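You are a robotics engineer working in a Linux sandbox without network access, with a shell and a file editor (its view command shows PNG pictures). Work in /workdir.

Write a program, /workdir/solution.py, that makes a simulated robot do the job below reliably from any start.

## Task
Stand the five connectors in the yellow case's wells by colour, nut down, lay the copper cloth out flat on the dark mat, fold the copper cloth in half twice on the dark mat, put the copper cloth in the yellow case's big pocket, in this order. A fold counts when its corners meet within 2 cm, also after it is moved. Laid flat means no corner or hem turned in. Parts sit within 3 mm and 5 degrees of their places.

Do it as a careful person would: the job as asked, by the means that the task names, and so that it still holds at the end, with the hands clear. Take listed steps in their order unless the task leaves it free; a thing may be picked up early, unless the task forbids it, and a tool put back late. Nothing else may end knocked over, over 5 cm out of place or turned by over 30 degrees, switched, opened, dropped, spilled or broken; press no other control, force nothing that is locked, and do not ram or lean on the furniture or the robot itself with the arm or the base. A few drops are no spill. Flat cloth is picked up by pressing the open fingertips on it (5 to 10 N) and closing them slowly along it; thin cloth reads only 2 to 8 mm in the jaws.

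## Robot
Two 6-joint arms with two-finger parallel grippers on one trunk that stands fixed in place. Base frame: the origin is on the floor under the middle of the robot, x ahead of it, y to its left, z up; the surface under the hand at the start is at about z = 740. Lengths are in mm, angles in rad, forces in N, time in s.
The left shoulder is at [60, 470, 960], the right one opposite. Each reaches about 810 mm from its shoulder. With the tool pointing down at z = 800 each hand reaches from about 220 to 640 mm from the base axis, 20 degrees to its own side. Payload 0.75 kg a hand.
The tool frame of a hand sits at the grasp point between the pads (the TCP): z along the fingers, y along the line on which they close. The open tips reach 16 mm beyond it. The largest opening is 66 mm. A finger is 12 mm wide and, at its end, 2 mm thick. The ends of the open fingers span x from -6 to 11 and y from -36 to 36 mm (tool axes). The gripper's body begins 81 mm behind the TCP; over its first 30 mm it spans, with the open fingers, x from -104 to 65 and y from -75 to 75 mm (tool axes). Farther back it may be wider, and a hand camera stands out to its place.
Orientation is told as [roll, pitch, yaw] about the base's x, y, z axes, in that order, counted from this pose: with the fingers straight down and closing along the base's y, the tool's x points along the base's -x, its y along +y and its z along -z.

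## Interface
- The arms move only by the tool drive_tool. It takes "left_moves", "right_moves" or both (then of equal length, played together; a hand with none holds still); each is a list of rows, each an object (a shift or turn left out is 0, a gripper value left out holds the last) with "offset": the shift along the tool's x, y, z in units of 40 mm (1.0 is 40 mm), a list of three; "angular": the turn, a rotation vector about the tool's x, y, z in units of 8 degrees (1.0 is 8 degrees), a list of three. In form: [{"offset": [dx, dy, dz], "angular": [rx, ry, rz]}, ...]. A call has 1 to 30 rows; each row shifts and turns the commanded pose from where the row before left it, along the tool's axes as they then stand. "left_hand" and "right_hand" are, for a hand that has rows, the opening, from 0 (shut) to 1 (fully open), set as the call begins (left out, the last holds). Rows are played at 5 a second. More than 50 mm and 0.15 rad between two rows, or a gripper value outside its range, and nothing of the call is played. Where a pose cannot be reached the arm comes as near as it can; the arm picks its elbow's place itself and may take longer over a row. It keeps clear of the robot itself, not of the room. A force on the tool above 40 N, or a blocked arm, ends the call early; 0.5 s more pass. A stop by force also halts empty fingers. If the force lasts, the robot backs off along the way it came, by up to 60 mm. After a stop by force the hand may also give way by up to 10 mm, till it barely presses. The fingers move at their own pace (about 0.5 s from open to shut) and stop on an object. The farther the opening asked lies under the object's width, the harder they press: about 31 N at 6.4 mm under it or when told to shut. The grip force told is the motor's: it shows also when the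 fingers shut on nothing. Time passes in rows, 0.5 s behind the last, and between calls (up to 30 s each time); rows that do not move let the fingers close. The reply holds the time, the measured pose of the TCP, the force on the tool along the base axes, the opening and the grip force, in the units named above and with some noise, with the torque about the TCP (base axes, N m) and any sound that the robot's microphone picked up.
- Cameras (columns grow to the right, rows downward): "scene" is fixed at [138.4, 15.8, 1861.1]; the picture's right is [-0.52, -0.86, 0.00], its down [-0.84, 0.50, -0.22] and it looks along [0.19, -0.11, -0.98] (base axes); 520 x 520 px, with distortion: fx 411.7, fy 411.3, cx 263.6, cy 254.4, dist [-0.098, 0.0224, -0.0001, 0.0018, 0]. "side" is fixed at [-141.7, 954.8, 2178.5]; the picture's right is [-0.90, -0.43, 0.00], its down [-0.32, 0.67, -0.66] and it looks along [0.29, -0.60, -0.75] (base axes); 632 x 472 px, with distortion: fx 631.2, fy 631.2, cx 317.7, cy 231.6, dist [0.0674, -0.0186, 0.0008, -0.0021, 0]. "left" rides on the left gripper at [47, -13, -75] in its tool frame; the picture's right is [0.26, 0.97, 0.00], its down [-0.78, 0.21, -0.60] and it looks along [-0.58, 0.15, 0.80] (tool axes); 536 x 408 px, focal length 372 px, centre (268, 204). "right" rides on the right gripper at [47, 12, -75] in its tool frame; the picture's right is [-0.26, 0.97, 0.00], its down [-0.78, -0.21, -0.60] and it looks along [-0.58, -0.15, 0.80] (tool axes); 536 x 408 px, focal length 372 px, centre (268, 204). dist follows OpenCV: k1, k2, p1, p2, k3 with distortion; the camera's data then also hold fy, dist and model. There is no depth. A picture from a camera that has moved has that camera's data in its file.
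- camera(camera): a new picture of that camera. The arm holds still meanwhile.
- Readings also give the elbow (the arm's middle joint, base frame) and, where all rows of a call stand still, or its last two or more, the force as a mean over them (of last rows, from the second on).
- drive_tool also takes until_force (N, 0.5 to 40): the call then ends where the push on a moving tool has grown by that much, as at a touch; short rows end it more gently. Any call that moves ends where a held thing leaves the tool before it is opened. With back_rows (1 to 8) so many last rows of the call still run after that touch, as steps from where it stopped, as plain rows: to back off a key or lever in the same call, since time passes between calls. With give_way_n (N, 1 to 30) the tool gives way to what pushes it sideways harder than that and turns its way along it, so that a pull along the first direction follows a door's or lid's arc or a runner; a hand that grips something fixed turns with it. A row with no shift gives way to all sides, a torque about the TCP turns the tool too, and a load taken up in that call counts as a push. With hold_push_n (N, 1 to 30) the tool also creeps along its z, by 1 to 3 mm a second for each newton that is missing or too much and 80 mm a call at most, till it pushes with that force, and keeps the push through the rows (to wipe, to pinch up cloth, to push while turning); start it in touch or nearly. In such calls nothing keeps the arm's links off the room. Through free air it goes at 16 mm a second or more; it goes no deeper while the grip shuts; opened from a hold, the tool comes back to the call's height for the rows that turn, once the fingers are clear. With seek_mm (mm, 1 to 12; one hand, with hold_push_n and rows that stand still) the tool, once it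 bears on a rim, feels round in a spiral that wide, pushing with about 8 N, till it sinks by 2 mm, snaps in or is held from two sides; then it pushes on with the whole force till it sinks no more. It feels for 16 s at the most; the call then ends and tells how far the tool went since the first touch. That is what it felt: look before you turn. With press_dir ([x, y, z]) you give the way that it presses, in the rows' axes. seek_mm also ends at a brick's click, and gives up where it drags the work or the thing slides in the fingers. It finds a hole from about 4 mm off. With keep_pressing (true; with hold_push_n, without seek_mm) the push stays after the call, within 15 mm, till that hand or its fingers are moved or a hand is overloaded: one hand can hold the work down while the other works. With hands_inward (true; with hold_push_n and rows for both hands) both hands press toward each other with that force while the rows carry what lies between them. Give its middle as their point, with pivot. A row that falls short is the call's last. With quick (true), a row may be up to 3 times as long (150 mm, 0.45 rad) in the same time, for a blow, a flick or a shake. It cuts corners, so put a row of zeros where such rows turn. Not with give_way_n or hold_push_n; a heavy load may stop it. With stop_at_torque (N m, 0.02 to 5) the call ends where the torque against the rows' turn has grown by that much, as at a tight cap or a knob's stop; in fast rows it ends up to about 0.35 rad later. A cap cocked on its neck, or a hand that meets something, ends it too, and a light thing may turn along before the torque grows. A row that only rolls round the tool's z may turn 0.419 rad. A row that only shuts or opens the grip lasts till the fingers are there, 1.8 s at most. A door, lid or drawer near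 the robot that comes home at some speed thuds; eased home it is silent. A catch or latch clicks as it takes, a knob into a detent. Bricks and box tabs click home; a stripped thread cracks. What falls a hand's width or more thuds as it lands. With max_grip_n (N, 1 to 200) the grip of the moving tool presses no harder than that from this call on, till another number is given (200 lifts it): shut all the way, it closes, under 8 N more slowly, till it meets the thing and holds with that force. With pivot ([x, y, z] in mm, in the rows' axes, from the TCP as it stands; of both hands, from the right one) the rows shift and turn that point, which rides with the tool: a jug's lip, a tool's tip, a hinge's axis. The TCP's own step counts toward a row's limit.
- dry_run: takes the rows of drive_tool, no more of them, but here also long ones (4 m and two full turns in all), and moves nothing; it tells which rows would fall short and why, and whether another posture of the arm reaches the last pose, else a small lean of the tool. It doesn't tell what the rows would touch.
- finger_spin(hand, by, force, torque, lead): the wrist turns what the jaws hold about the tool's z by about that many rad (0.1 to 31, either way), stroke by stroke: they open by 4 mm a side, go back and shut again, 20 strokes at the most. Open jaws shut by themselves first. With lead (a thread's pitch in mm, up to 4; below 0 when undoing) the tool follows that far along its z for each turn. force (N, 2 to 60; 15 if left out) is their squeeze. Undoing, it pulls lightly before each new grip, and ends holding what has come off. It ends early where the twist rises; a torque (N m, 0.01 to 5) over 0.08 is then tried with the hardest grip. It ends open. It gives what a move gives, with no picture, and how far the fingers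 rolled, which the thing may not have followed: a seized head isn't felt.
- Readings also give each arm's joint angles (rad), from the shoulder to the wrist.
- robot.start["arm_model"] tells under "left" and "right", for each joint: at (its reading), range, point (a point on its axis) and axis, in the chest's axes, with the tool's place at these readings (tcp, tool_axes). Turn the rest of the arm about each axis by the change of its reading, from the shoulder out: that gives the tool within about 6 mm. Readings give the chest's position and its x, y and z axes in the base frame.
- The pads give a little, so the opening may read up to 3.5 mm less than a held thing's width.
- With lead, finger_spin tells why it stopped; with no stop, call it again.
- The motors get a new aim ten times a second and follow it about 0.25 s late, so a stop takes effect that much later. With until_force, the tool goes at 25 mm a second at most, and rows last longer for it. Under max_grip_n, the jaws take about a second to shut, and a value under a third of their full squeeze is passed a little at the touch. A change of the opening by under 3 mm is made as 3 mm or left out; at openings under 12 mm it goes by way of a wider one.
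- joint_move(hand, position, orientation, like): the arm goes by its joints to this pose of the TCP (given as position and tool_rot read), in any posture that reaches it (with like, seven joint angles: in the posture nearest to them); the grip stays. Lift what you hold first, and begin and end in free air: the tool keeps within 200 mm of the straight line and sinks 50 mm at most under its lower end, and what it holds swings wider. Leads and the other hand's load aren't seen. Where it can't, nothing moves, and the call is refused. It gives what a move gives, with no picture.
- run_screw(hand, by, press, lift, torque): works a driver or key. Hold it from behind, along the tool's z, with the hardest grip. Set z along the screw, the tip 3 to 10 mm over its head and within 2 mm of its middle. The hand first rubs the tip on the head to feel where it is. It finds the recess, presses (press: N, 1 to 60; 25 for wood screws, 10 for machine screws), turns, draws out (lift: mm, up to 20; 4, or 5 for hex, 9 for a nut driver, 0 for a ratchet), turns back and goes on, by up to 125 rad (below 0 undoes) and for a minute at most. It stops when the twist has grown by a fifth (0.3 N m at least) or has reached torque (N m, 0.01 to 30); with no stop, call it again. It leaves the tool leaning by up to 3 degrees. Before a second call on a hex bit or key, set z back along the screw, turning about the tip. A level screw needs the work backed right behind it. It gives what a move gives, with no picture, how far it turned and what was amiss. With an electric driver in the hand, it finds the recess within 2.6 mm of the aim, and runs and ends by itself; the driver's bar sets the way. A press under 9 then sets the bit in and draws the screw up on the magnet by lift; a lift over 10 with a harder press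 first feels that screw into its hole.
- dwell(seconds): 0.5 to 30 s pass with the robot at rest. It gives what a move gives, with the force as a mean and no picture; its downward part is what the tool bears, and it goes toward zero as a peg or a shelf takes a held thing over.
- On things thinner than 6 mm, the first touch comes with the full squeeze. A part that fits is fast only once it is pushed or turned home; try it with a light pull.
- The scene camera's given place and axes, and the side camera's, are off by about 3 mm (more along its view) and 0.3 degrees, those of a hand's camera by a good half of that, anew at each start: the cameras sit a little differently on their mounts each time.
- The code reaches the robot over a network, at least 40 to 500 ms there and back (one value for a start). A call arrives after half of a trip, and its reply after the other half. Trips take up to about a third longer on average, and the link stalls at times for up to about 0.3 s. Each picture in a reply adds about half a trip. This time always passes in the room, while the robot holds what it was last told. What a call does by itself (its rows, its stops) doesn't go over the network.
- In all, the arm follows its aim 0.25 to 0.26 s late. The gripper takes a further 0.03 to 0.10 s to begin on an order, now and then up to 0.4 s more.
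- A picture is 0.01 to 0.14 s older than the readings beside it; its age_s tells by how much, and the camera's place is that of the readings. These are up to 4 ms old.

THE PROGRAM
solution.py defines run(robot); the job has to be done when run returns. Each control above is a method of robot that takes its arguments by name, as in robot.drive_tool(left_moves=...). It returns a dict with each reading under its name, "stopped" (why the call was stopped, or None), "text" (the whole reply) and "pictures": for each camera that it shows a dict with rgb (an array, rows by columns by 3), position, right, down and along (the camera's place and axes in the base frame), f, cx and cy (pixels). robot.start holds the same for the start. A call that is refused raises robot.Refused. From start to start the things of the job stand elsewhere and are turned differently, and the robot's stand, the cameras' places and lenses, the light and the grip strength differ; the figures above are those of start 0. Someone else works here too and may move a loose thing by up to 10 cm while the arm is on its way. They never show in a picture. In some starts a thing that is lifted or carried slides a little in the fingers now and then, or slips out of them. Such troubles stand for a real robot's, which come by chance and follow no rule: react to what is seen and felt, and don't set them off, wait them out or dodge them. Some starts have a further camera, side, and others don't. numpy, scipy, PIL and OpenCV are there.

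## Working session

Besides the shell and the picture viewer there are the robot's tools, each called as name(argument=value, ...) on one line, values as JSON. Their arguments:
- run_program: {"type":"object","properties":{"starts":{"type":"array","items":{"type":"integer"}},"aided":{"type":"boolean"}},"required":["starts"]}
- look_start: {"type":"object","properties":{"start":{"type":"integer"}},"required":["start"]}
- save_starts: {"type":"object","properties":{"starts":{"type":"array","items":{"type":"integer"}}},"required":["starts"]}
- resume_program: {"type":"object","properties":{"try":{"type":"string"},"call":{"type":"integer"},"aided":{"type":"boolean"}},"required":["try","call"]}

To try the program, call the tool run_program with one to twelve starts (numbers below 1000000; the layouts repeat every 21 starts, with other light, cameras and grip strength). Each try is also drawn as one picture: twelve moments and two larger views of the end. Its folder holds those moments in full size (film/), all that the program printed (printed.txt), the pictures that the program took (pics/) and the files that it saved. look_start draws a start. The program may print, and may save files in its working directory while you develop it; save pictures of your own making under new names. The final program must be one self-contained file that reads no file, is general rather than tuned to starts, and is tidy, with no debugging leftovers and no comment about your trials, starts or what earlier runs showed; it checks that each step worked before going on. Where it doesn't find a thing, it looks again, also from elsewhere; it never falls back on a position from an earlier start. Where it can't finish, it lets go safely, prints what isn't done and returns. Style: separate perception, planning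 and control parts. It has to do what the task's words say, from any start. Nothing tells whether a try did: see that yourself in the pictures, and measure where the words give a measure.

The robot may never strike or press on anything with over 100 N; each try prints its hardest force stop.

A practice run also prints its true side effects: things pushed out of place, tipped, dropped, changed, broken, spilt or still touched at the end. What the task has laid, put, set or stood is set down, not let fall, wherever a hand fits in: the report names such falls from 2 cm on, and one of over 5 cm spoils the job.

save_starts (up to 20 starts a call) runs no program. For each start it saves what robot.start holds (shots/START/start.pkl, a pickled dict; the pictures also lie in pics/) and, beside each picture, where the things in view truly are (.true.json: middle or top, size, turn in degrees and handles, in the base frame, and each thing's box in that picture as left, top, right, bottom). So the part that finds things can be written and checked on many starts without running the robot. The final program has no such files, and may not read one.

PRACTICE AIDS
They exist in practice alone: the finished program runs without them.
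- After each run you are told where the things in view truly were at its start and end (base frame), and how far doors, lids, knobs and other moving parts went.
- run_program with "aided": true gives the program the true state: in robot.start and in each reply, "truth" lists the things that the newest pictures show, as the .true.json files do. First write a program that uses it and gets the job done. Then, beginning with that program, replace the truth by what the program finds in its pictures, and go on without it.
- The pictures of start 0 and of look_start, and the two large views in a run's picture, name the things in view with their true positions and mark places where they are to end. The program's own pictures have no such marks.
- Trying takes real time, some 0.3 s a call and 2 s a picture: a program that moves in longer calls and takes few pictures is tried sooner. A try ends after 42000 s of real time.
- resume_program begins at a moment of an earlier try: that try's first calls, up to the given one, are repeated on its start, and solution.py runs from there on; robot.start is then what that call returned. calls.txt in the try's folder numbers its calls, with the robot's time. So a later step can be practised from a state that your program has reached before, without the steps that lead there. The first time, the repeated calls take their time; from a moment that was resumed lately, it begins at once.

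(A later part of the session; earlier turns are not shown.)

```bash
cd /workdir; ls; wc -l src/*.py; ls dev; cat dev/build.py; cat dev/e40.py; cat dev/c7.py; cat dev/harness.py
```

```text
dev
mont.py
old
pics
runs
shots
solution.py
src
start0
sum.py
sum.txt
   269 src/10_geometry.py
   395 src/20_vision.py
   186 src/30_connectors.py
   184 src/35_cloth.py
   176 src/40_planning.py
   146 src/50_control.py
    98 src/60_survey.py
   271 src/70_seating.py
   414 src/80_cloth.py
    68 src/90_packing.py
  2207 total
base0.py
build.py
c2.py
c3.py
c4.py
c5.py
c6.py
c7.py
common.py
e1.py
e10.py
e11.py
e12.py
e13.py
e14.py
e15.py
e16.py
e17.py
e18.py
e19.py
e2.py
e20.py
e3.py
e30.py
e31.py
e32.py
e33.py
e34.py
e4.py
e40.py
e5.py
e6.py
e7.py
e8.py
e9.py
fake.py
fits.pkl
harness.py
lib.py
old2_35_cloth.py
old2_80_cloth.py
old_80_cloth.py
res.sh
src_v1
t1.py
t10.py
t11.py
t12.py
t13.py
t14.py
t15.py
t16.py
t17.py
t18.py
t19.py
t2.py
t20.py
t21.py
t22.py
t23.py
t24.py
t25.py
t26.py
t27.py
t28.py
t29.py
t3.py
t30.py
t31.py
t32.py
t33.py
t34.py
t35.py
t36.py
t37.py
t38.py
t39.py
t4.py
t40.py
t5.py
t6.py
t7.py
t8.py
t9.py
tile.py
u.py
vis0.py
x1.py
x2.py
x3.py
x4.py
x5.py
import sys,glob,pickle,base64,zlib
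# build.py a.py,b.py [run call]...
src=''.join(open(f).read() for f in sorted(glob.glob('/workdir/src/*.py')))
if len(sys.argv)>1:
    st={}
    for run,c in zip(sys.argv[2::2],sys.argv[3::2]):
        st[run,int(c)]=base64.b64encode(zlib.compress(pickle.load(open(f'/workdir/runs/{run}/log.pkl','rb'))['check'][int(c)])).decode()
    src+=open('/workdir/dev/harness.py').read()+f'\nSTATES={st!r}\n'+''.join(open(f).read() for f in sys.argv[1].split(','))
compile(src,'solution.py','exec')
open('/workdir/solution.py','w').write(src)
def experiment(job):
    LIMIT[0]=1000
    try:
        job.survey(); print('mat',job.mat,'case',job.case)
        SUM.append('LEFT%s t%d|'%(Seating(job).run(),job.rig.readings['clock'])); job.find_landmarks()
        SUM.append('END%d'%Packing(job).run())
    except TimeUp: SUM.append('TIME')
    finally: builtins.print(*SUM,'t%d'%job.rig.readings['clock'])

def I(a): return str(np.rint(a).astype(int).tolist()).replace(' ','')
def F1(a): return str(np.round(np.asarray(a,float),1).tolist()).replace(' ','')
def _fmt(a):
    if isinstance(a,Tip): return 'Tip(%s,%d,f%.0f)'%(I(a.xy),heading(a.outward)/DEG,a.flaw)
    if isinstance(a,Connector): return a.name
    if isinstance(a,dict): return '{'+' '.join(k[0]+':'+_fmt(v) for k,v in a.items())+'}'
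    if isinstance(a,(Shape,list)) or callable(a): return ''
    if isinstance(a,np.ndarray): return I(a)
    return '%.2f'%a if isinstance(a,float) else str(a)
SUM=[]; LIMIT=[1e9]
class TimeUp(Exception): pass
def _wrap(cls,name,after=None,short=None,before=None):
    f=getattr(cls,name)
    def g(self,*a,**k):
        if short:
            if self.rig.readings['clock']>LIMIT[0]: raise TimeUp
            print('[%d] %s t=%d'%(NCALL[0],name.upper(),self.rig.readings['clock']),*[_fmt(x) for x in a]); SUM.append(short+(a[0].name[0] if a and isinstance(a[0],Connector) else ''))
        if before: before(self,*a,**k)
        try: r=f(self,*a,**k)
        except Setback as e:
            if short and not hasattr(e,'told'): print('   [%d] SETBACK'%NCALL[0],e); SUM.append('!'); e.told=1
            raise
        if after: after(self,r,*a,**k)
        return r
    g.__name__=name
    setattr(cls,name,g)
def corners_now(job):
    t=cloth_truth(job)
    return np.array(t['own_corners'],float) if t else None
def meet(c,strip):
    D=norm(c[:,None]-c[None]); return np.sort(D,1)[:,1].max() if strip else D.max()
def _shape(self,shape):
    t=cloth_truth(self.job); F=shape.frame()
    c=np.array(t['own_corners']) if t else np.zeros((4,3))
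    print('[%d] SHAPE %.3f/%s'%(NCALL[0],shape.share,t and t['lies_open']),'true',I(c))
    last=[s for s in ['x']+SUM if s[0] in 'DSLBFWGx'][-1]
    if shape.share>.68 or last[0] in 'FW': print('      frame',I(F),I(side_lengths(F)),[_fmt(d) for d in shape.dents(8)])
    SUM.append('%d'%(100*t['lies_open']) if t else '?')
    if last[0] in 'FW' and t:
        m=meet(c,t['lies_open']>.4); print('      MEET %.0f'%m,'beyond %.0f'%beyond_pocket(shape,self.job.case) if last=='W' else ''); SUM.append('(%.0f)'%m)
def _touch(self,r,poses,gap,push):
    print('   [%d] touch %d'%(NCALL[0],gap),*['%s miss%s at%s yaw %.0f lean %.0f'%(h[0],I((self.rig.pose(h)-p)[:3]),I(self.tips(h)[:2]),p[3]/DEG,norm(p[4:])/DEG) for h,p in poses.items()])
def _shut(self,r,hands,push,**k):
    c=''
    if isinstance(self,Folding):
        for h in hands: self.rig.look(h); c=corners_now(self.job)
    print('   [%d] gaps'%NCALL[0],[self.rig.gap(h) for h in hands],'at',[I(self.tips(h)[:2]) for h in hands],'' if c is None or len(c)==0 else I(c))
def _take(self,r,*a,**k): print('   took',_fmt(r))
def _loc(self,r,spots,poses): print('   located',*['%s%s rise %.0f'%(h[0],I(r[h].xy-spots[h].xy),r[h].rise) for h in r])
def _hems(self,r,hems,leans): c=corners_now(self.job); print('   [%d] hems'%NCALL[0],*[h[0]+I(r[h].xy-hems[h].xy) for h in r],'' if c is None else I(c))
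def _prerel(self,poses,*a,**k):
    if isinstance(self,Folding):
        self.rig.look('left' if 'left' in poses else 'scene'); c=corners_now(self.job); print('   [%d] low'%NCALL[0],[I(self.tips(h)-(0,0,744)) for h in poses],'' if c is None else I(c))
_slide=Rig.slide
def slide(self,hand,by,push):
    a=self.tool(hand)[:3,3]; n=NCALL[0]; _slide(self,hand,by,push); print('   slid',I(self.tool(hand)[:3,3]-a),'in',NCALL[0]-n)
Rig.slide=slide
_wrap(Handling,'locate',_loc); _wrap(Folding,'find_hems',_hems); _wrap(Handling,'release',before=_prerel)
_wrap(Handling,'shape',_shape); _wrap(Handling,'touch_down',_touch); _wrap(Handling,'shut',_shut); _wrap(Handling,'take',_take)
for n,s in (('open_out','O'),('lay_again','A'),('draw_out','D'),('lay_triangle','S'),('lay_by_edge','L'),('brush','B'),('fetch','G')): _wrap(Spreading,n,short=s)
for n,s in (('halve','F1'),('quarter','F2'),('stow','W')): _wrap(Folding,n,short=s)

def true_conn(job,c):
    for t in job.rig.readings.get('truth') or []:
        if t['name'].startswith(c.name): return t
def _round(self,r): print('   [%d] loose'%NCALL[0],{k:(I(w[:3,3]),'up' if w[2,2]>.9 else int(heading(-w[:2,2])/DEG),round(float(s),2)) for k,(w,s) in self.loose.items()},'seated',sorted(self.seated))
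def _picked(self,r,c,gap,plan): p=self.rig.pose('right'); print('   [%d] picked'%NCALL[0],I(p[:3]),I(p[3:]/DEG),'gap',self.rig.gap('right'),'held',F1(self.held[:3,3]))
def _aim(self,r,c): print('   [%d] aim held'%NCALL[0],F1(self.held[:3,3]),I(self.held[:2,2]/DEG),'case',F1(self.job.case[:2]),'depth %.0f'%self.depth())
def _line(self,r,c,yaw): print('   [%d] mouth'%NCALL[0],F1((self.rig.pose('right')-r)[:3]),'yaw',int(yaw/DEG))
def _press(self,r): print('   [%d] pressed depth %.1f'%(NCALL[0],self.depth())); SUM.extend(['p']*(not r))
def _carried(self,r,c,goal): print('   [%d] carried, low %.0f'%(NCALL[0],self.lowest(c,self.rig.pose('right'))))
def _seat(self,r,c): t=true_conn(self.job,c); print('   truth',t and (t['centre'],t.get('foot_top_z')),'well',I(self.well(c)))
_wrap(Seating,'look_round',_round); _wrap(Seating,'pick_up',_picked); _wrap(Seating,'aim',_aim); _wrap(Seating,'line_up',_line); _wrap(Seating,'press_home',_press); _wrap(Seating,'carry',_carried)
_wrap(Seating,'seat',_seat,short='s'); _wrap(Seating,'stand_up',short='u'); _wrap(Seating,'set_down',short='d')


# ---- development harness
import pickle, base64, zlib, traceback
np.set_printoptions(suppress=True, precision=2, linewidth=200)
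import builtins, io
OUT = []
def print(*a):
    f = io.StringIO(); builtins.print(*a, file=f); OUT.append(f.getvalue())
VIEWS = []; NCALL = [0]; CHECK = {}
_call, _look = Rig.call, Rig.look
def call(self, control, **a):
    r = _call(self, control, **a); NCALL[0] += 1
    if r.get("stopped"): print("  [%d] stopped:" % NCALL[0], r["stopped"])
    odd = [l for l in r.get("text", "").split("\n") if l != "taken" and not any(l.startswith(k) for k in ("clock", "left_", "right_", "chest", "left joints allow", "right joints allow"))]
    if odd: print("  [%d] text:" % NCALL[0], odd)
    snapshot(); return r
def look(self, camera):
    v = _look(self, camera)
    VIEWS.append(dict(call=NCALL[0], camera=camera, frame=v.frame, tool=v.tool, joints=v.joints, tone=v.tone, gap=getattr(v, 'gap', None), truth=self.readings.get("truth"),
                      poses={h: self.pose(h) for h in HANDS}, gaps={h: self.gap(h) for h in HANDS}))
    return v
Rig.call, Rig.look = call, look
JOB = [None]; FROM = [None]
def snapshot():
    j = JOB[0]
    if j is None: return
    r = j.rig
    CHECK[NCALL[0]] = pickle.dumps(dict(job={k: v for k, v in j.__dict__.items() if isinstance(v, (np.ndarray, int, float, str, bool, tuple, type(None)))},
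        rig={k: v for k, v in r.__dict__.items() if k not in ("robot", "arms", "aims")}, errors={h: r.arms[h].errors for h in HANDS}))
def cloth_truth(j):
    for t in j.rig.readings.get("truth") or []:
        if t["name"] == "copper cloth": return t
def tell(j, tag=""):
    t = cloth_truth(j)
    print("[%d] %s" % (NCALL[0], tag), "t=%.0f" % j.rig.readings["clock"], "gaps", j.rig.gap("left"), j.rig.gap("right"),
          t and (np.array(t["own_corners"]).astype(int).tolist(), t["lies_open"], t["top_z"]))
class _Start:
    def __init__(s, r): s.start = r
def run(robot):
    if STATES:
        sts = [(k, pickle.loads(zlib.decompress(base64.b64decode(v)))) for k, v in STATES.items()]
        key, st = min(sts, key=lambda s: abs(s[1]["rig"]["readings"]["clock"] - robot.start["clock"]) + 50 * np.abs(np.subtract(s[1]["rig"]["readings"]["left_joint angles"], robot.start["left_joint angles"])).sum())
        STATE_CALL = key[1]; FROM[0] = key; print("resumed", key, st["rig"]["readings"]["clock"], robot.start["clock"])
        job = Job(_Start(st["rig"]["readings"])); job.rig.robot = robot; job.rig.fixed_cameras = ['scene']
        job.__dict__.update(st["job"]); job.rig.__dict__.update(st["rig"]); NCALL[0] = STATE_CALL
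        for h in HANDS: job.rig.arms[h].errors = st["errors"][h]
    else:
        job = Job(robot)
    JOB[0] = job
    try:
        experiment(job)
    except Exception:
        builtins.print('EXCEPTION')
        print("".join(l for l in traceback.format_exc().splitlines(True) if "^^" not in l and "~~" not in l)[-600:])
    finally:
        pickle.dump(dict(views=VIEWS, check=CHECK), open("log.pkl", "wb"))
        open("log.txt", "w").write("".join(OUT))
```

```bash
cd /workdir/src; cat 00* 10_geometry.py 20_vision.py 2>/dev/null
```

```text
"""Packs a range test kit: five connectors into their wells, then the copper cloth,
spread out and folded twice on the mat, into the big pocket.

Parts: geometry, perception, planning, control, and the job that ties them together.
Lengths are in mm, angles in rad. A pose is [x, y, z, yaw, lean_x, lean_y]: the place of
the TCP, the heading of the hand, and the way and angle by which the fingers lean.
"""
import itertools

import cv2
import numpy as np
from scipy import ndimage
from scipy.optimize import least_squares
from scipy.spatial.transform import Rotation

# ======================================================================================
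# Geometry
# ======================================================================================

HANDS = ("left", "right")
UP = np.array([0.0, 0.0, 1.0])
FINGERS_DOWN = np.diag([-1.0, 1.0, -1.0])
TIP = 16.0
FINGER_HALF = 6.0
FULL_GAP = 66.0
DEG = np.pi / 180

TABLE_Z = 740.0
MAT_Z = 742.0
MAT_HALF = 205.0
CASE_HALF = np.array([145.0, 113.0])
CASE_RIM_Z = 774.0
POCKET_MIDDLE = np.array([30.5, 0.0])
POCKET_HALF = np.array([111.5, 110.0])
POCKET_Z = 744.0
RING_Z = 772.7
RING_OUTER = 17.5
RING_INNER = 12.3
WELL_FLOOR_Z = 750.0
CLOTH_SIDE = 320.0
WELLS = {"green": (-113.1, -87.05), "white": (-113.1, -43.95), "blue": (-113.1, 3.1),
         "orange": (-113.1, 44.15), "red": (-113.1, 85.15)}
SQUARE = np.array([[-1.0, -1.0], [1.0, -1.0], [1.0, 1.0], [-1.0, 1.0]])


def norm(v):
    return np.linalg.norm(v, axis=-1)


def unit(v):
    v = np.asarray(v, float)
    return v / np.maximum(norm(v), 1e-9)[..., None]


def wrap(angle, period=2 * np.pi):
    return (angle + period / 2) % period - period / 2


def heading(v):
    return np.arctan2(v[1], v[0])


def way(angle):
    return np.array([np.cos(angle), np.sin(angle)])


def left_of(v):
    return np.stack([-v[..., 1], v[..., 0]], -1)


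def mirrored(v, normal):
    return v - 2 * (v @ normal) * normal


def turned(v, angle):
    return np.cos(angle) * v + np.sin(angle) * left_of(v)


def at_height(xy, z):
    xy = np.asarray(xy, float)[..., :2]
    return np.concatenate([xy, np.broadcast_to(z, xy.shape[:-1])[..., None]], -1)


def placed(place, points):
    """Points of a thing that stands at place = [x, y, yaw], in the base frame."""
    c, s = way(place[2])
    out = np.array(points, float)
    out[..., :2] = out[..., :2] @ np.array([[c, s], [-s, c]]) + place[:2]
    return out


def unplaced(place, points):
    c, s = way(place[2])
    return (np.asarray(points, float)[..., :2] - place[:2]) @ np.array([[c, -s], [s, c]])


def turn(rotvec):
    return cv2.Rodrigues(np.asarray(rotvec, float))[0]


def rotvec_of(matrix):
    return Rotation.from_matrix(matrix).as_rotvec()


def frame(rotation, origin):
    out = np.eye(4)
    out[:3, :3], out[:3, 3] = rotation, origin
    return out


def twist(x):
    return frame(turn(x[:3]), x[3:6])


def moved(transform, points):
    return np.asarray(points, float) @ transform[:3, :3].T + transform[:3, 3]


def pose(xy, z, yaw=0.0, lean=(0.0, 0.0)):
    return np.array([xy[0], xy[1], z, yaw, lean[0], lean[1]], float)


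def raised(p, dz):
    return p + np.array([0, 0, dz, 0, 0, 0])


def frame_of(p):
    return frame(turn([p[5], -p[4], 0.0]) @ turn(p[3] * UP) @ FINGERS_DOWN, p[:3])


def pose_of(transform, near_yaw):
    fingers = transform[:3, 2]
    lean = unit(fingers[:2]) * np.arccos(np.clip(-fingers[2], -1, 1))
    upright = turn([-lean[1], lean[0], 0.0]) @ transform[:3, :3]
    yaw = near_yaw + wrap(heading(-upright[:2, 0]) - near_yaw)
    return pose(transform[:2, 3], transform[2, 3], yaw, lean)


def backed(p, distance):
    """The pose drawn back along its fingers."""
    return np.r_[p[:3] - distance * frame_of(p)[:3, 2], p[3:]]


def withdrawn(p, distance):
    """The pose drawn back along its pads, as steeply as they allow."""
    closing = frame_of(p)[:3, 1]
    return np.r_[p[:3] + distance * unit(UP - closing[2] * closing), p[3:]]


def by_tips(p):
    """The pose that puts the fingertips, not the TCP, at the place of p."""
    return backed(p, TIP)


def support_z(xy, mat, case):
    """The height of what a small thing would rest on there."""
    on_case = unplaced(case, xy)
    if (np.abs(on_case - POCKET_MIDDLE) < POCKET_HALF).all():
        return POCKET_Z
    if (np.abs(on_case) < CASE_HALF).all():
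        return RING_Z
    return MAT_Z if (np.abs(unplaced(mat, xy)) < MAT_HALF).all() else TABLE_Z


def most_lean_ahead(tips, yaw):
    """How far the fingers may lean along x there before the gripper nears the robot's plate."""
    return (tips[0] - 244 - 13 * abs(np.sin(yaw)) + 0.6 * max(0.0, tips[2] - 765)) / 103


class Setback(Exception):
    """A step did not work out; the job looks again and decides how to go on."""


class Arm:
    """Kinematics of one arm, and the errors by which it differs from its readings.

    errors: six joint offsets, a shift of the shoulder, a twist of the camera on its mount.
    """

    JOINTS = [0, 1, 3, 4, 5, 6]
    ERROR_SPREAD = np.array([0.03, 0.02, 0.02, 0.06, 0.04, 0.06, 8, 8, 6,
                             0.004, 0.004, 0.004, 2, 2, 2])

    def __init__(self, model, chest):
        def pick(key):
            return np.array(model[key], float)[self.JOINTS]

        self.zero, self.limits = pick("at"), pick("range")
        self.axes, self.points = unit(pick("axis")), pick("point") + chest
        axes = Rotation.from_matrix(np.array(model["tool_axes"]).T).as_matrix()
        self.tool = frame(axes, np.array(model["tcp"]) + chest)
        self.shoulder = self.points[1]
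        self.hand_length = norm(self.points[4] - self.tool[:3, 3])
        self.span = norm(self.points[2] - self.points[1]) + norm(self.points[4] - self.points[2])
        self.roll_sign = np.sign(self.axes[5] @ self.tool[:3, 2])
        self.errors = np.zeros(15)

    def chain(self, q):
        """Tool frame at the joint angles q, and the joints' axes and points there."""
        rotation, shift = np.eye(3), np.zeros(3)
        axes, points = np.empty((6, 3)), np.empty((6, 3))
        for j in range(6):
            axes[j], points[j] = rotation @ self.axes[j], rotation @ self.points[j] + shift
            rotation = rotation @ turn(self.axes[j] * (q[j] - self.zero[j]))
            shift = points[j] - rotation @ self.points[j]
        return frame(rotation, shift) @ self.tool, axes, points

    def correction(self, q, errors=None):
        """Takes a frame on the hand from where it is read to where it truly is."""
        errors = self.errors if errors is None else errors
        out = self.chain(q + errors[:6])[0] @ np.linalg.inv(self.chain(q)[0])
        out[:3, 3] += errors[6:9]
        return out

    def true_camera(self, q, read_frame, errors=None):
        errors = self.errors if errors is None else errors
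        return self.correction(q, errors) @ read_frame @ twist(errors[9:])

    def bearing(self, xy):
        return heading(np.asarray(xy)[:2] - self.shoulder[:2])

    def joints_for(self, p, margin=0.06):
        """Joint readings at which the tool truly has the pose p; None if out of reach."""
        goal = frame_of(p)
        goal[:3, 3] -= self.errors[6:9]
        wrist = goal[:3, 3] - self.hand_length * goal[:3, 2]
        if norm(wrist - self.shoulder) > self.span - 40 * margin - 1:
            return None
        bearing = self.bearing(wrist)
        q = np.array([bearing * self.axes[0, 2], 0.1, 1.7, 0.0, 1.2,
                      wrap(bearing - p[3]) * self.roll_sign])
        for _ in range(40):
            now, axes, points = self.chain(q)
            miss = np.r_[(goal[:3, 3] - now[:3, 3]) / 300, rotvec_of(goal[:3, :3] @ now[:3, :3].T)]
            if norm(miss) < 2e-4:
                q = q - self.errors[:6]
                inside = (q > self.limits[:, 0] + margin) & (q < self.limits[:, 1] - margin)
                return q if inside.all() and q[4] > 0.12 else None
            jacobian = np.vstack([np.cross(axes, now[:3, 3] - points).T / 300, axes.T])
            step = np.linalg.solve(jacobian.T @ jacobian + 1e-5 * np.eye(6), jacobian.T @ miss)
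            q = q + step * min(1.0, 0.5 / np.abs(step).max())
        return None

    def slack(self, p):
        """How much farther the arm could stretch in that pose."""
        return self.span - norm(moved(frame_of(p), -self.hand_length * UP) - self.errors[6:9] - self.shoulder)

    def takes(self, p):
        """Whether the arm has the pose with room to spare, off the robot's own plate and with the wrist bent."""
        tips = moved(frame_of(p), TIP * UP)
        if self.slack(p) < 14 or p[4] > most_lean_ahead(tips, p[3]) + 1e-6:
            return False
        q = self.joints_for(p)
        return q is not None and q[4] > 0.22 and abs(q[3]) < 1.5

    def reaching(self, xy, z, yaw, lean=(0.0, 0.0)):
        """A pose with the fingertips there, as near to that yaw and lean as the arm allows."""
        bearing = self.bearing(xy)
        for turn_share, lean_share in itertools.product((1.0, 0.8, 0.5, 0.0), np.linspace(1, 0, 13)):
            facing = bearing + turn_share * (yaw - bearing)
            for more in np.arange(0, 1.35, 0.03):
                leaning = lean_share * np.asarray(lean) + more * way(bearing)
                leaning[0] = min(leaning[0], most_lean_ahead(at_height(xy, z), facing))
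                p = by_tips(pose(xy, z, facing, leaning))
                if self.takes(p):
                    return p
                if self.slack(p) > 60:
                    break
        raise Setback("a place is out of reach")


# ======================================================================================
# Perception: pictures, colours and the landmarks (mat and case)
# ======================================================================================

SLATE, WOOD, YELLOW, RED, ORANGE, BLUE, GREEN, COPPER, WHITE, DARK, UNSEEN = range(11)
SLATE_CHROMA = (-0.10, -0.10)
# What the labels look like, as log(red / green) and log(green / blue).
SAMPLES = [(SLATE, SLATE_CHROMA), (WOOD, (0.27, 0.42)), (COPPER, (0.50, 0.48)),
           (YELLOW, (0.24, 1.25)), (YELLOW, (0.22, 1.9)), (RED, (1.30, 0.05)), (RED, (1.35, 0.6)),
           (ORANGE, (0.78, 0.95)), (ORANGE, (0.8, 1.4)), (ORANGE, (0.85, 2.0)),
           (BLUE, (-0.70, -0.70)), (BLUE, (-0.35, -0.62)), (GREEN, (-0.95, 0.55)), (GREEN, (-0.6, 1.0))]
LEAST_CONTRAST = 0.15
COLOUR = {"green": GREEN, "white": WHITE, "blue": BLUE, "orange": ORANGE, "red": RED}


def any_of(*labels):
    return sum(1 << k for k in set(labels))


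def none_of(*labels):
    return any_of(*range(UNSEEN)) & ~any_of(*labels)


class View:
    """A picture with its camera. tone is the colour cast and the mat's brightness in it."""

    def __init__(self, picture, tone=None):
        self.rgb = picture["rgb"].astype(np.float32)
        self.logs = np.log(cv2.GaussianBlur(self.rgb, (0, 0), 0.7) + 4)
        self.focal = np.array([picture["f"], picture.get("fy", picture["f"])])
        self.centre = np.array([picture["cx"], picture["cy"]]) - 0.5
        self.lens = np.array(picture.get("dist", np.zeros(5)), float)
        axes = np.array([picture["right"], picture["down"], picture["along"]]).T
        self.read_frame = frame(Rotation.from_matrix(axes).as_matrix(), picture["position"])
        self.frame = self.read_frame
        self.joints = self.tool = None
        self.set_tone((0.0, 0.0, 65.0) if tone is None else tone)

    def set_tone(self, tone):
        self.tone = tone
        logs = self.logs
        self.chroma = logs[..., :2] - logs[..., 1:] - np.float32(tone[:2])
        self.light = (np.exp(logs.max(-1)) - 4) / np.float32(tone[2])
        a, b = self.chroma[..., 0], self.chroma[..., 1]
        nearest = np.argmin([(a - p) ** 2 + (b - q) ** 2 for _, (p, q) in SAMPLES], 0)
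        labels = np.array([label for label, _ in SAMPLES], np.uint8)[nearest]
        labels[(labels == SLATE) & (self.light > 1.6)] = WHITE
        labels[self.light < np.where(np.isin(labels, (RED, BLUE, GREEN)), 0.35, 0.56)] = DARK
        self.labels = labels

    @property
    def eye(self):
        return self.frame[:3, 3]

    def project(self, points, camera=None):
        camera = self.frame if camera is None else camera
        local = (np.asarray(points, float) - camera[:3, 3]) @ camera[:3, :3]
        flat = np.clip(local[..., :2] / np.maximum(local[..., 2:], 1e-3), -3, 3)
        if self.lens.any():
            k1, k2, p1, p2, k3 = self.lens
            x, y = flat[..., 0], flat[..., 1]
            r = np.minimum(x * x + y * y, 1.2)
            gain = 1 + r * (k1 + r * (k2 + r * k3))
            flat = np.stack([x * gain + 2 * p1 * x * y + p2 * (r + 2 * x * x),
                             y * gain + 2 * p2 * x * y + p1 * (r + 2 * y * y)], -1)
        return flat * self.focal + self.centre

    def rays(self, pixels):
        flat = (np.asarray(pixels, float) - self.centre) / self.focal
        if self.lens.any() and flat.size:
            flat = cv2.undistortPoints(flat.reshape(-1, 1, 2), np.eye(3), self.lens).reshape(flat.shape)
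        return at_height(flat, 1.0) @ self.frame[:3, :3].T

    def on_plane(self, pixels, z):
        rays = self.rays(pixels)
        return self.eye + rays * ((z - self.eye[2]) / np.minimum(rays[..., 2:], -1e-3))

    def pick(self, image, pixels, outside):
        """Values of an image of this view at the nearest pixels."""
        rows, columns = image.shape[:2]
        x, y = np.rint(pixels[..., 0]).astype(int), np.rint(pixels[..., 1]).astype(int)
        values = image[np.clip(y, 0, rows - 1), np.clip(x, 0, columns - 1)]
        values[(x < 0) | (x >= columns) | (y < 0) | (y >= rows)] = outside
        return values

    def shows(self, pixels, label_sets):
        return (label_sets >> self.pick(self.labels, pixels, UNSEEN).astype(int)) & 1 > 0

    def contrast(self, pixels, others):
        return norm(self.pick(self.logs, pixels, 0) - self.pick(self.logs, others, 0))

    def sample(self, image, pixels):
        return cv2.remap(image, pixels.astype(np.float32), None, cv2.INTER_LINEAR,
                         borderMode=cv2.BORDER_REPLICATE)

    def tone_on(self, mat):
        """Colour cast and brightness as the mat shows them; None if too little of it shows."""
        grid = np.mgrid[-170:171:10, -170:171:10].reshape(2, -1).T
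        pixels = self.project(at_height(placed(mat, grid), MAT_Z))
        pixels = pixels[self.shows(pixels, any_of(SLATE))]
        if len(pixels) < 150:
            return None
        cast = np.median(self.pick(self.chroma, pixels, 0), 0) - SLATE_CHROMA + self.tone[:2]
        return (*cast, np.percentile(self.pick(self.light, pixels, 0), 65) * self.tone[2])


class Outline:
    """Points on edges, with the ways outward and along, and the colours on either side."""

    def __init__(self, points, outward, along, inside, outside, rim=False):
        self.points, self.outward, self.along = points, outward, along
        self.inside, self.outside, self.rim = (np.broadcast_to(part, len(points))
                                               for part in (inside, outside, rim))

    @staticmethod
    def level(points, outward, *sides):
        return Outline(points, at_height(outward, 0.0), at_height(left_of(outward), 0.0), *sides)

    @staticmethod
    def box(half, z, count, *sides):
        along = np.linspace(0.04, 0.96, count)[:, None]
        corners = SQUARE * half
        ends = list(zip(corners, np.roll(corners, -1, 0)))
        points = np.vstack([a + along * (b - a) for a, b in ends])
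        outward = np.repeat([-left_of(unit(b - a)) for a, b in ends], count, 0)
        return Outline.level(at_height(points, z), outward, *sides)

    @staticmethod
    def circle(middle, radius, z, count, *sides):
        outward = way(np.arange(count) * 2 * np.pi / count).T
        return Outline.level(at_height(np.array(middle) + radius * outward, z), outward, *sides)

    def parts(self):
        return self.points, self.outward, self.along, self.inside, self.outside, self.rim

    def __add__(self, other):
        return Outline(*(np.concatenate(pair) for pair in zip(self.parts(), other.parts())))

    def __getitem__(self, which):
        return Outline(*(part[which] for part in self.parts()))

    def moved(self, transform):
        rotation = transform[:3, :3].T
        return Outline(moved(transform, self.points), self.outward @ rotation, self.along @ rotation,
                       *self.parts()[3:])

    def at(self, place):
        return self.moved(twist(np.r_[0, 0, place[2], place[:2], 0]))

    def usable(self, view):
        """False where a rim's own wall shows behind it, or a point lies behind the camera."""
        to_eye = view.eye - self.points
        facing = (to_eye * self.outward).sum(1) > -5
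        return ~(self.rim & facing) & (to_eye @ view.frame[:3, 2] < -20)

    def in_view(self, view, camera=None):
        """Pixels of the points, and the outward normals in the picture."""
        pixels = view.project(self.points, camera)
        along = view.project(self.points + self.along, camera) - pixels
        outward = view.project(self.points + self.outward, camera) - pixels
        normals = left_of(unit(along))
        return pixels, normals * np.sign((normals * outward).sum(1))[:, None]

    def find(self, view, reach, camera=None):
        """Searches across each edge. Gives which were found, their pixels and their normals."""
        pixels, normals = self.in_view(view, camera)
        steps = np.arange(-reach - 3, reach + 3.01, 0.5)
        line = pixels[:, None] + steps[None, :, None] * normals[:, None]
        colours = view.sample(view.rgb, line)
        slope = np.pad(norm(colours[:, 2:] - colours[:, :-2]), ((0, 0), (1, 1)))
        fits = np.pad(view.shows(line, self.inside[:, None])[:, :-10]
                      & view.shows(line, self.outside[:, None])[:, 10:], ((0, 0), (5, 5)))
        nearest = steps[np.where(fits, np.abs(steps), np.inf).argmin(1)]
        peak = np.where(fits & (np.abs(steps - nearest[:, None]) < 4), slope, -1).argmax(1)
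        window = np.clip(peak, 3, len(steps) - 4)[:, None] + np.arange(-3, 4)
        weights = np.take_along_axis(slope, window, 1)
        weights = np.maximum(weights - 0.3 * weights[:, 3:4], 0) + 1e-9
        shift = (weights * steps[window]).sum(1) / weights.sum(1)
        pixels = pixels + shift[:, None] * normals
        sharp = view.contrast(pixels - 2 * normals, pixels + 2 * normals) > LEAST_CONTRAST
        return fits.any(1) & sharp & self.usable(view), pixels, normals

    def agreeing(self, view):
        """Which of the points lie on an edge with their colours."""
        found, pixels, _ = self.find(view, 3)
        return found & (norm(pixels - view.project(self.points)) < 1.6)

    def shares(self, view, shifts, width):
        """For each shift, the share of points that then have their colours width mm to either side."""
        inner, outer = (view.project(self.points + side * self.outward + shifts[:, None])
                        for side in (-width, width))
        fits = view.shows(inner, self.inside) & view.shows(outer, self.outside)
        return (fits & (view.contrast(inner, outer) > 1.5 * LEAST_CONTRAST) & self.usable(view)).mean(1)

    def best_shift(self, view, reach, step):
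        """The level shift under which most points find their colours, and their share."""
        shifts = at_height(np.mgrid[-reach:reach + 0.1:step, -reach:reach + 0.1:step].reshape(2, -1).T, 0.0)
        shares = self.shares(view, shifts, step)
        return shifts[(shares - 1e-4 * norm(shifts)).argmax()], shares.max()


def case_outline():
    outline = Outline.box(CASE_HALF, CASE_RIM_Z, 30, any_of(YELLOW), any_of(WOOD, SLATE), True)
    for name, middle in WELLS.items():
        ring, foam = any_of(COLOUR[name]), any_of(SLATE, DARK)
        outline += Outline.circle(middle, RING_OUTER, RING_Z, 20, ring, foam)
        outline += Outline.circle(middle, RING_INNER, RING_Z, 12, foam, ring)
    return outline


MAT_OUTLINE = Outline.box(MAT_HALF, MAT_Z, 40, any_of(SLATE), any_of(WOOD))
CASE_OUTLINE = case_outline()


def fit_outline(view, model, start, spread, reaches):
    """Fits x so that model(x) = (outline, camera frame) lies on the picture's edges.

    Gives x and the matches (which points, their pixels, their normals), or None.
    """
    x = np.array(start, float)
    for reach in reaches:
        outline, camera = model(x)
        found, pixels, normals = outline.find(view, reach, camera)
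        if found.sum() < 15:
            return None
        slack = reach / 5

        def misses(y):
            outline, camera = model(y)
            off = view.project(outline.points[found], camera) - pixels[found]
            off = (off * normals[found]).sum(1) / slack
            return np.r_[0.5 * np.sign(off) * np.sqrt(np.log1p(off ** 2)), (y - start) / spread]

        x = least_squares(misses, x, x_scale=spread, max_nfev=15).x
    return x, (found, pixels[found], normals[found])


def best_camera_turn(view, outline, reach):
    """The turn of the camera, within reach, under which most of the outline finds its colours."""
    outline = outline[outline.usable(view)]
    pixels, normals = outline.in_view(view)
    rays = [view.rays(pixels + side * 5 * normals) for side in (-1, 1)]
    tilts = np.arange(-reach, reach + 1e-6, 0.9 * DEG)
    best, best_score = np.zeros(3), -np.inf
    for rotvec in itertools.product(tilts, tilts, np.linspace(-reach, reach, 5) * 0.6):
        camera = view.frame @ frame(turn(rotvec), np.zeros(3))
        inner, outer = (view.project(view.eye + 100 * r, camera) for r in rays)
        score = (view.shows(inner, outline.inside) & view.shows(outer, outline.outside)).sum()
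        if score - 40 * norm(rotvec) > best_score:
            best, best_score = np.array(rotvec), score - 40 * norm(rotvec)
    return best


def match_landmarks(view, outline, doubt):
    """Finds the landmarks' edges in a picture whose camera is known to within doubt (rad)."""
    start = np.r_[best_camera_turn(view, outline, doubt), 0, 0, 0]
    spread = np.array([0.05, 0.05, 0.05, 10, 10, 10])
    fit = fit_outline(view, lambda x: (outline, view.frame @ twist(x)), start, spread,
                      (20, 10, 5, 3))
    return fit and fit[1]


class Plan:
    """A grid of square cells on the table, for maps seen from above."""

    def __init__(self, low, high, cell):
        self.low, self.cell = np.array(low, float), cell
        xs, ys = (np.arange(a, b, cell) for a, b in zip(low, high))
        self.xy = np.stack(np.meshgrid(xs, ys), -1)
        self.shape = self.xy.shape[:2]

    def to_cells(self, xy):
        return (np.asarray(xy, float)[..., :2] - self.low) / self.cell

    def to_xy(self, cells):
        return np.asarray(cells, float) * self.cell + self.low

    def holds(self, xy):
        cells = self.to_cells(xy)
        return ((cells >= 0) & (cells <= np.array(self.shape[::-1]) - 1)).all(-1)

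    def labels(self, view, z):
        return view.pick(view.labels, view.project(at_height(self.xy, z)), UNSEEN)


BENCH = Plan((100, -850), (900, 750), 5.0)


def best_place(layers, yaws):
    """Where a pattern fits the bench best. Each layer is (map, points, weight)."""
    best, best_score, radius = None, -np.inf, 70
    for yaw in yaws:
        score = np.zeros(BENCH.shape, np.float32)
        for image, points, weight in layers:
            cells = np.rint(placed(np.r_[0, 0, yaw], points) / BENCH.cell).astype(int) + radius
            kernel = np.zeros((2 * radius + 1,) * 2, np.float32)
            np.add.at(kernel, (cells[:, 1], cells[:, 0]), weight / len(points))
            score += cv2.filter2D(image.astype(np.float32), -1, kernel, borderType=cv2.BORDER_CONSTANT)
        if score.max() > best_score:
            best, best_score = np.r_[BENCH.xy.reshape(-1, 2)[score.argmax()], yaw], score.max()
    return best, best_score


def filled_box(half, middle=(0, 0)):
    return np.mgrid[-half[0]:half[0]:5, -half[1]:half[1]:5].reshape(2, -1).T + 2.5 + middle


def refine_place(view, outline, place, reaches=(6, 4, 2.5)):
    fit = fit_outline(view, lambda x: (outline.at(x), view.frame), place,
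                      np.array([20, 20, 0.1]), reaches)
    return fit and fit[0]


def find_mat(view):
    labels = BENCH.labels(view, MAT_Z)
    border = Outline.box(MAT_HALF + 8, MAT_Z, 80, 0, 0).points[:, :2]
    inner = filled_box((MAT_HALF, MAT_HALF))
    place, score = best_place([(labels == SLATE, inner, 1.0), (labels == WOOD, inner, -3.0),
                               (labels == WOOD, border, 1.0)], np.arange(-45, 45, 3) * DEG)
    return refine_place(view, MAT_OUTLINE, place) if score > 0.8 else None


def find_case(view):
    labels = BENCH.labels(view, RING_Z)
    layers = [(labels == YELLOW, filled_box(POCKET_HALF, POCKET_MIDDLE), 1.0),
              (labels == WOOD, filled_box(CASE_HALF), -2.0),
              (labels == YELLOW, filled_box((25, 105), (-113, 0)), -0.5)]
    for name, middle in WELLS.items():
        ring = Outline.circle(middle, 15, 0, 16, 0, 0).points[:, :2]
        layers.append((labels == COLOUR[name], ring, 0.15))
    place, score = best_place(layers, np.arange(-180, 180, 6) * DEG)
    return refine_place(view, CASE_OUTLINE, place) if score > 0.5 else None


def case_near(view, guess):
    """The case's place from a close look at its wells; None if it isn't near the guess."""
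    shift, _ = CASE_OUTLINE.at(guess).best_shift(view, 12, 1.5)
    fit = fit_outline(view, lambda x: (CASE_OUTLINE.at(x), view.frame), guess + shift,
                      np.array([20, 20, 0.03]), (10, 5, 3))
    if fit and (CASE_OUTLINE.at(fit[0]).agreeing(view) & ~CASE_OUTLINE.rim).sum() >= 16:
        return fit[0]
    return None


class Survey:
    """Fits the arms' errors, the scene camera's and the landmarks' places to all pictures."""

    def __init__(self, arms, mat, case):
        self.arms, self.mat, self.case = arms, mat, case
        self.scene_twist = np.zeros(6)
        self.records = []

    def outline(self, mat=None, case=None):
        return (MAT_OUTLINE.at(self.mat if mat is None else mat)
                + CASE_OUTLINE.at(self.case if case is None else case))

    def add(self, camera, view, doubt):
        matches = match_landmarks(view, self.outline(), doubt)
        if matches:
            self.records.append((camera, view, matches))
        return bool(matches)

    def solve(self):
        spread = np.r_[Arm.ERROR_SPREAD, Arm.ERROR_SPREAD, 0.005, 0.005, 0.005, 3, 3, 6,
                       [300, 300, 1] * 2]
        prior = np.r_[np.zeros(36), self.mat, self.case]
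        now = np.r_[self.arms["left"].errors, self.arms["right"].errors, self.scene_twist,
                    self.mat, self.case]
        own = {"left": np.arange(15), "right": np.arange(15, 30), "scene": np.arange(30, 36)}

        def misses(record, x):
            camera, view, (found, pixels, normals) = record
            if camera == "scene":
                where = view.read_frame @ twist(x[own[camera]])
            else:
                where = self.arms[camera].true_camera(view.joints, view.read_frame, x[own[camera]])
            points = np.vstack([placed(x[36:39], MAT_OUTLINE.points), placed(x[39:], CASE_OUTLINE.points)])
            return ((view.project(points[found], where) - pixels) * normals).sum(1)

        for slack in (8.0, 3.0, 1.0, 1.0):
            normal, gradient = np.eye(42), (now - prior) / spread
            for record in self.records:
                miss = misses(record, now)
                free = np.r_[own[record[0]], 36:42]
                jacobian = np.zeros((len(miss), 42))
                for k in free:
                    jacobian[:, k] = (misses(record, now + 1e-4 * spread * np.eye(42)[k]) - miss) / 1e-4
                weights = 0.2 / (1 + (miss / slack) ** 2)
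                normal += jacobian.T @ (weights[:, None] * jacobian)
                gradient += jacobian.T @ (weights * miss)
            now = now - spread * np.linalg.solve(normal, gradient)
        self.arms["left"].errors, self.arms["right"].errors = now[:15], now[15:30]
        self.scene_twist, self.mat, self.case = now[30:36], now[36:39], now[39:]
```

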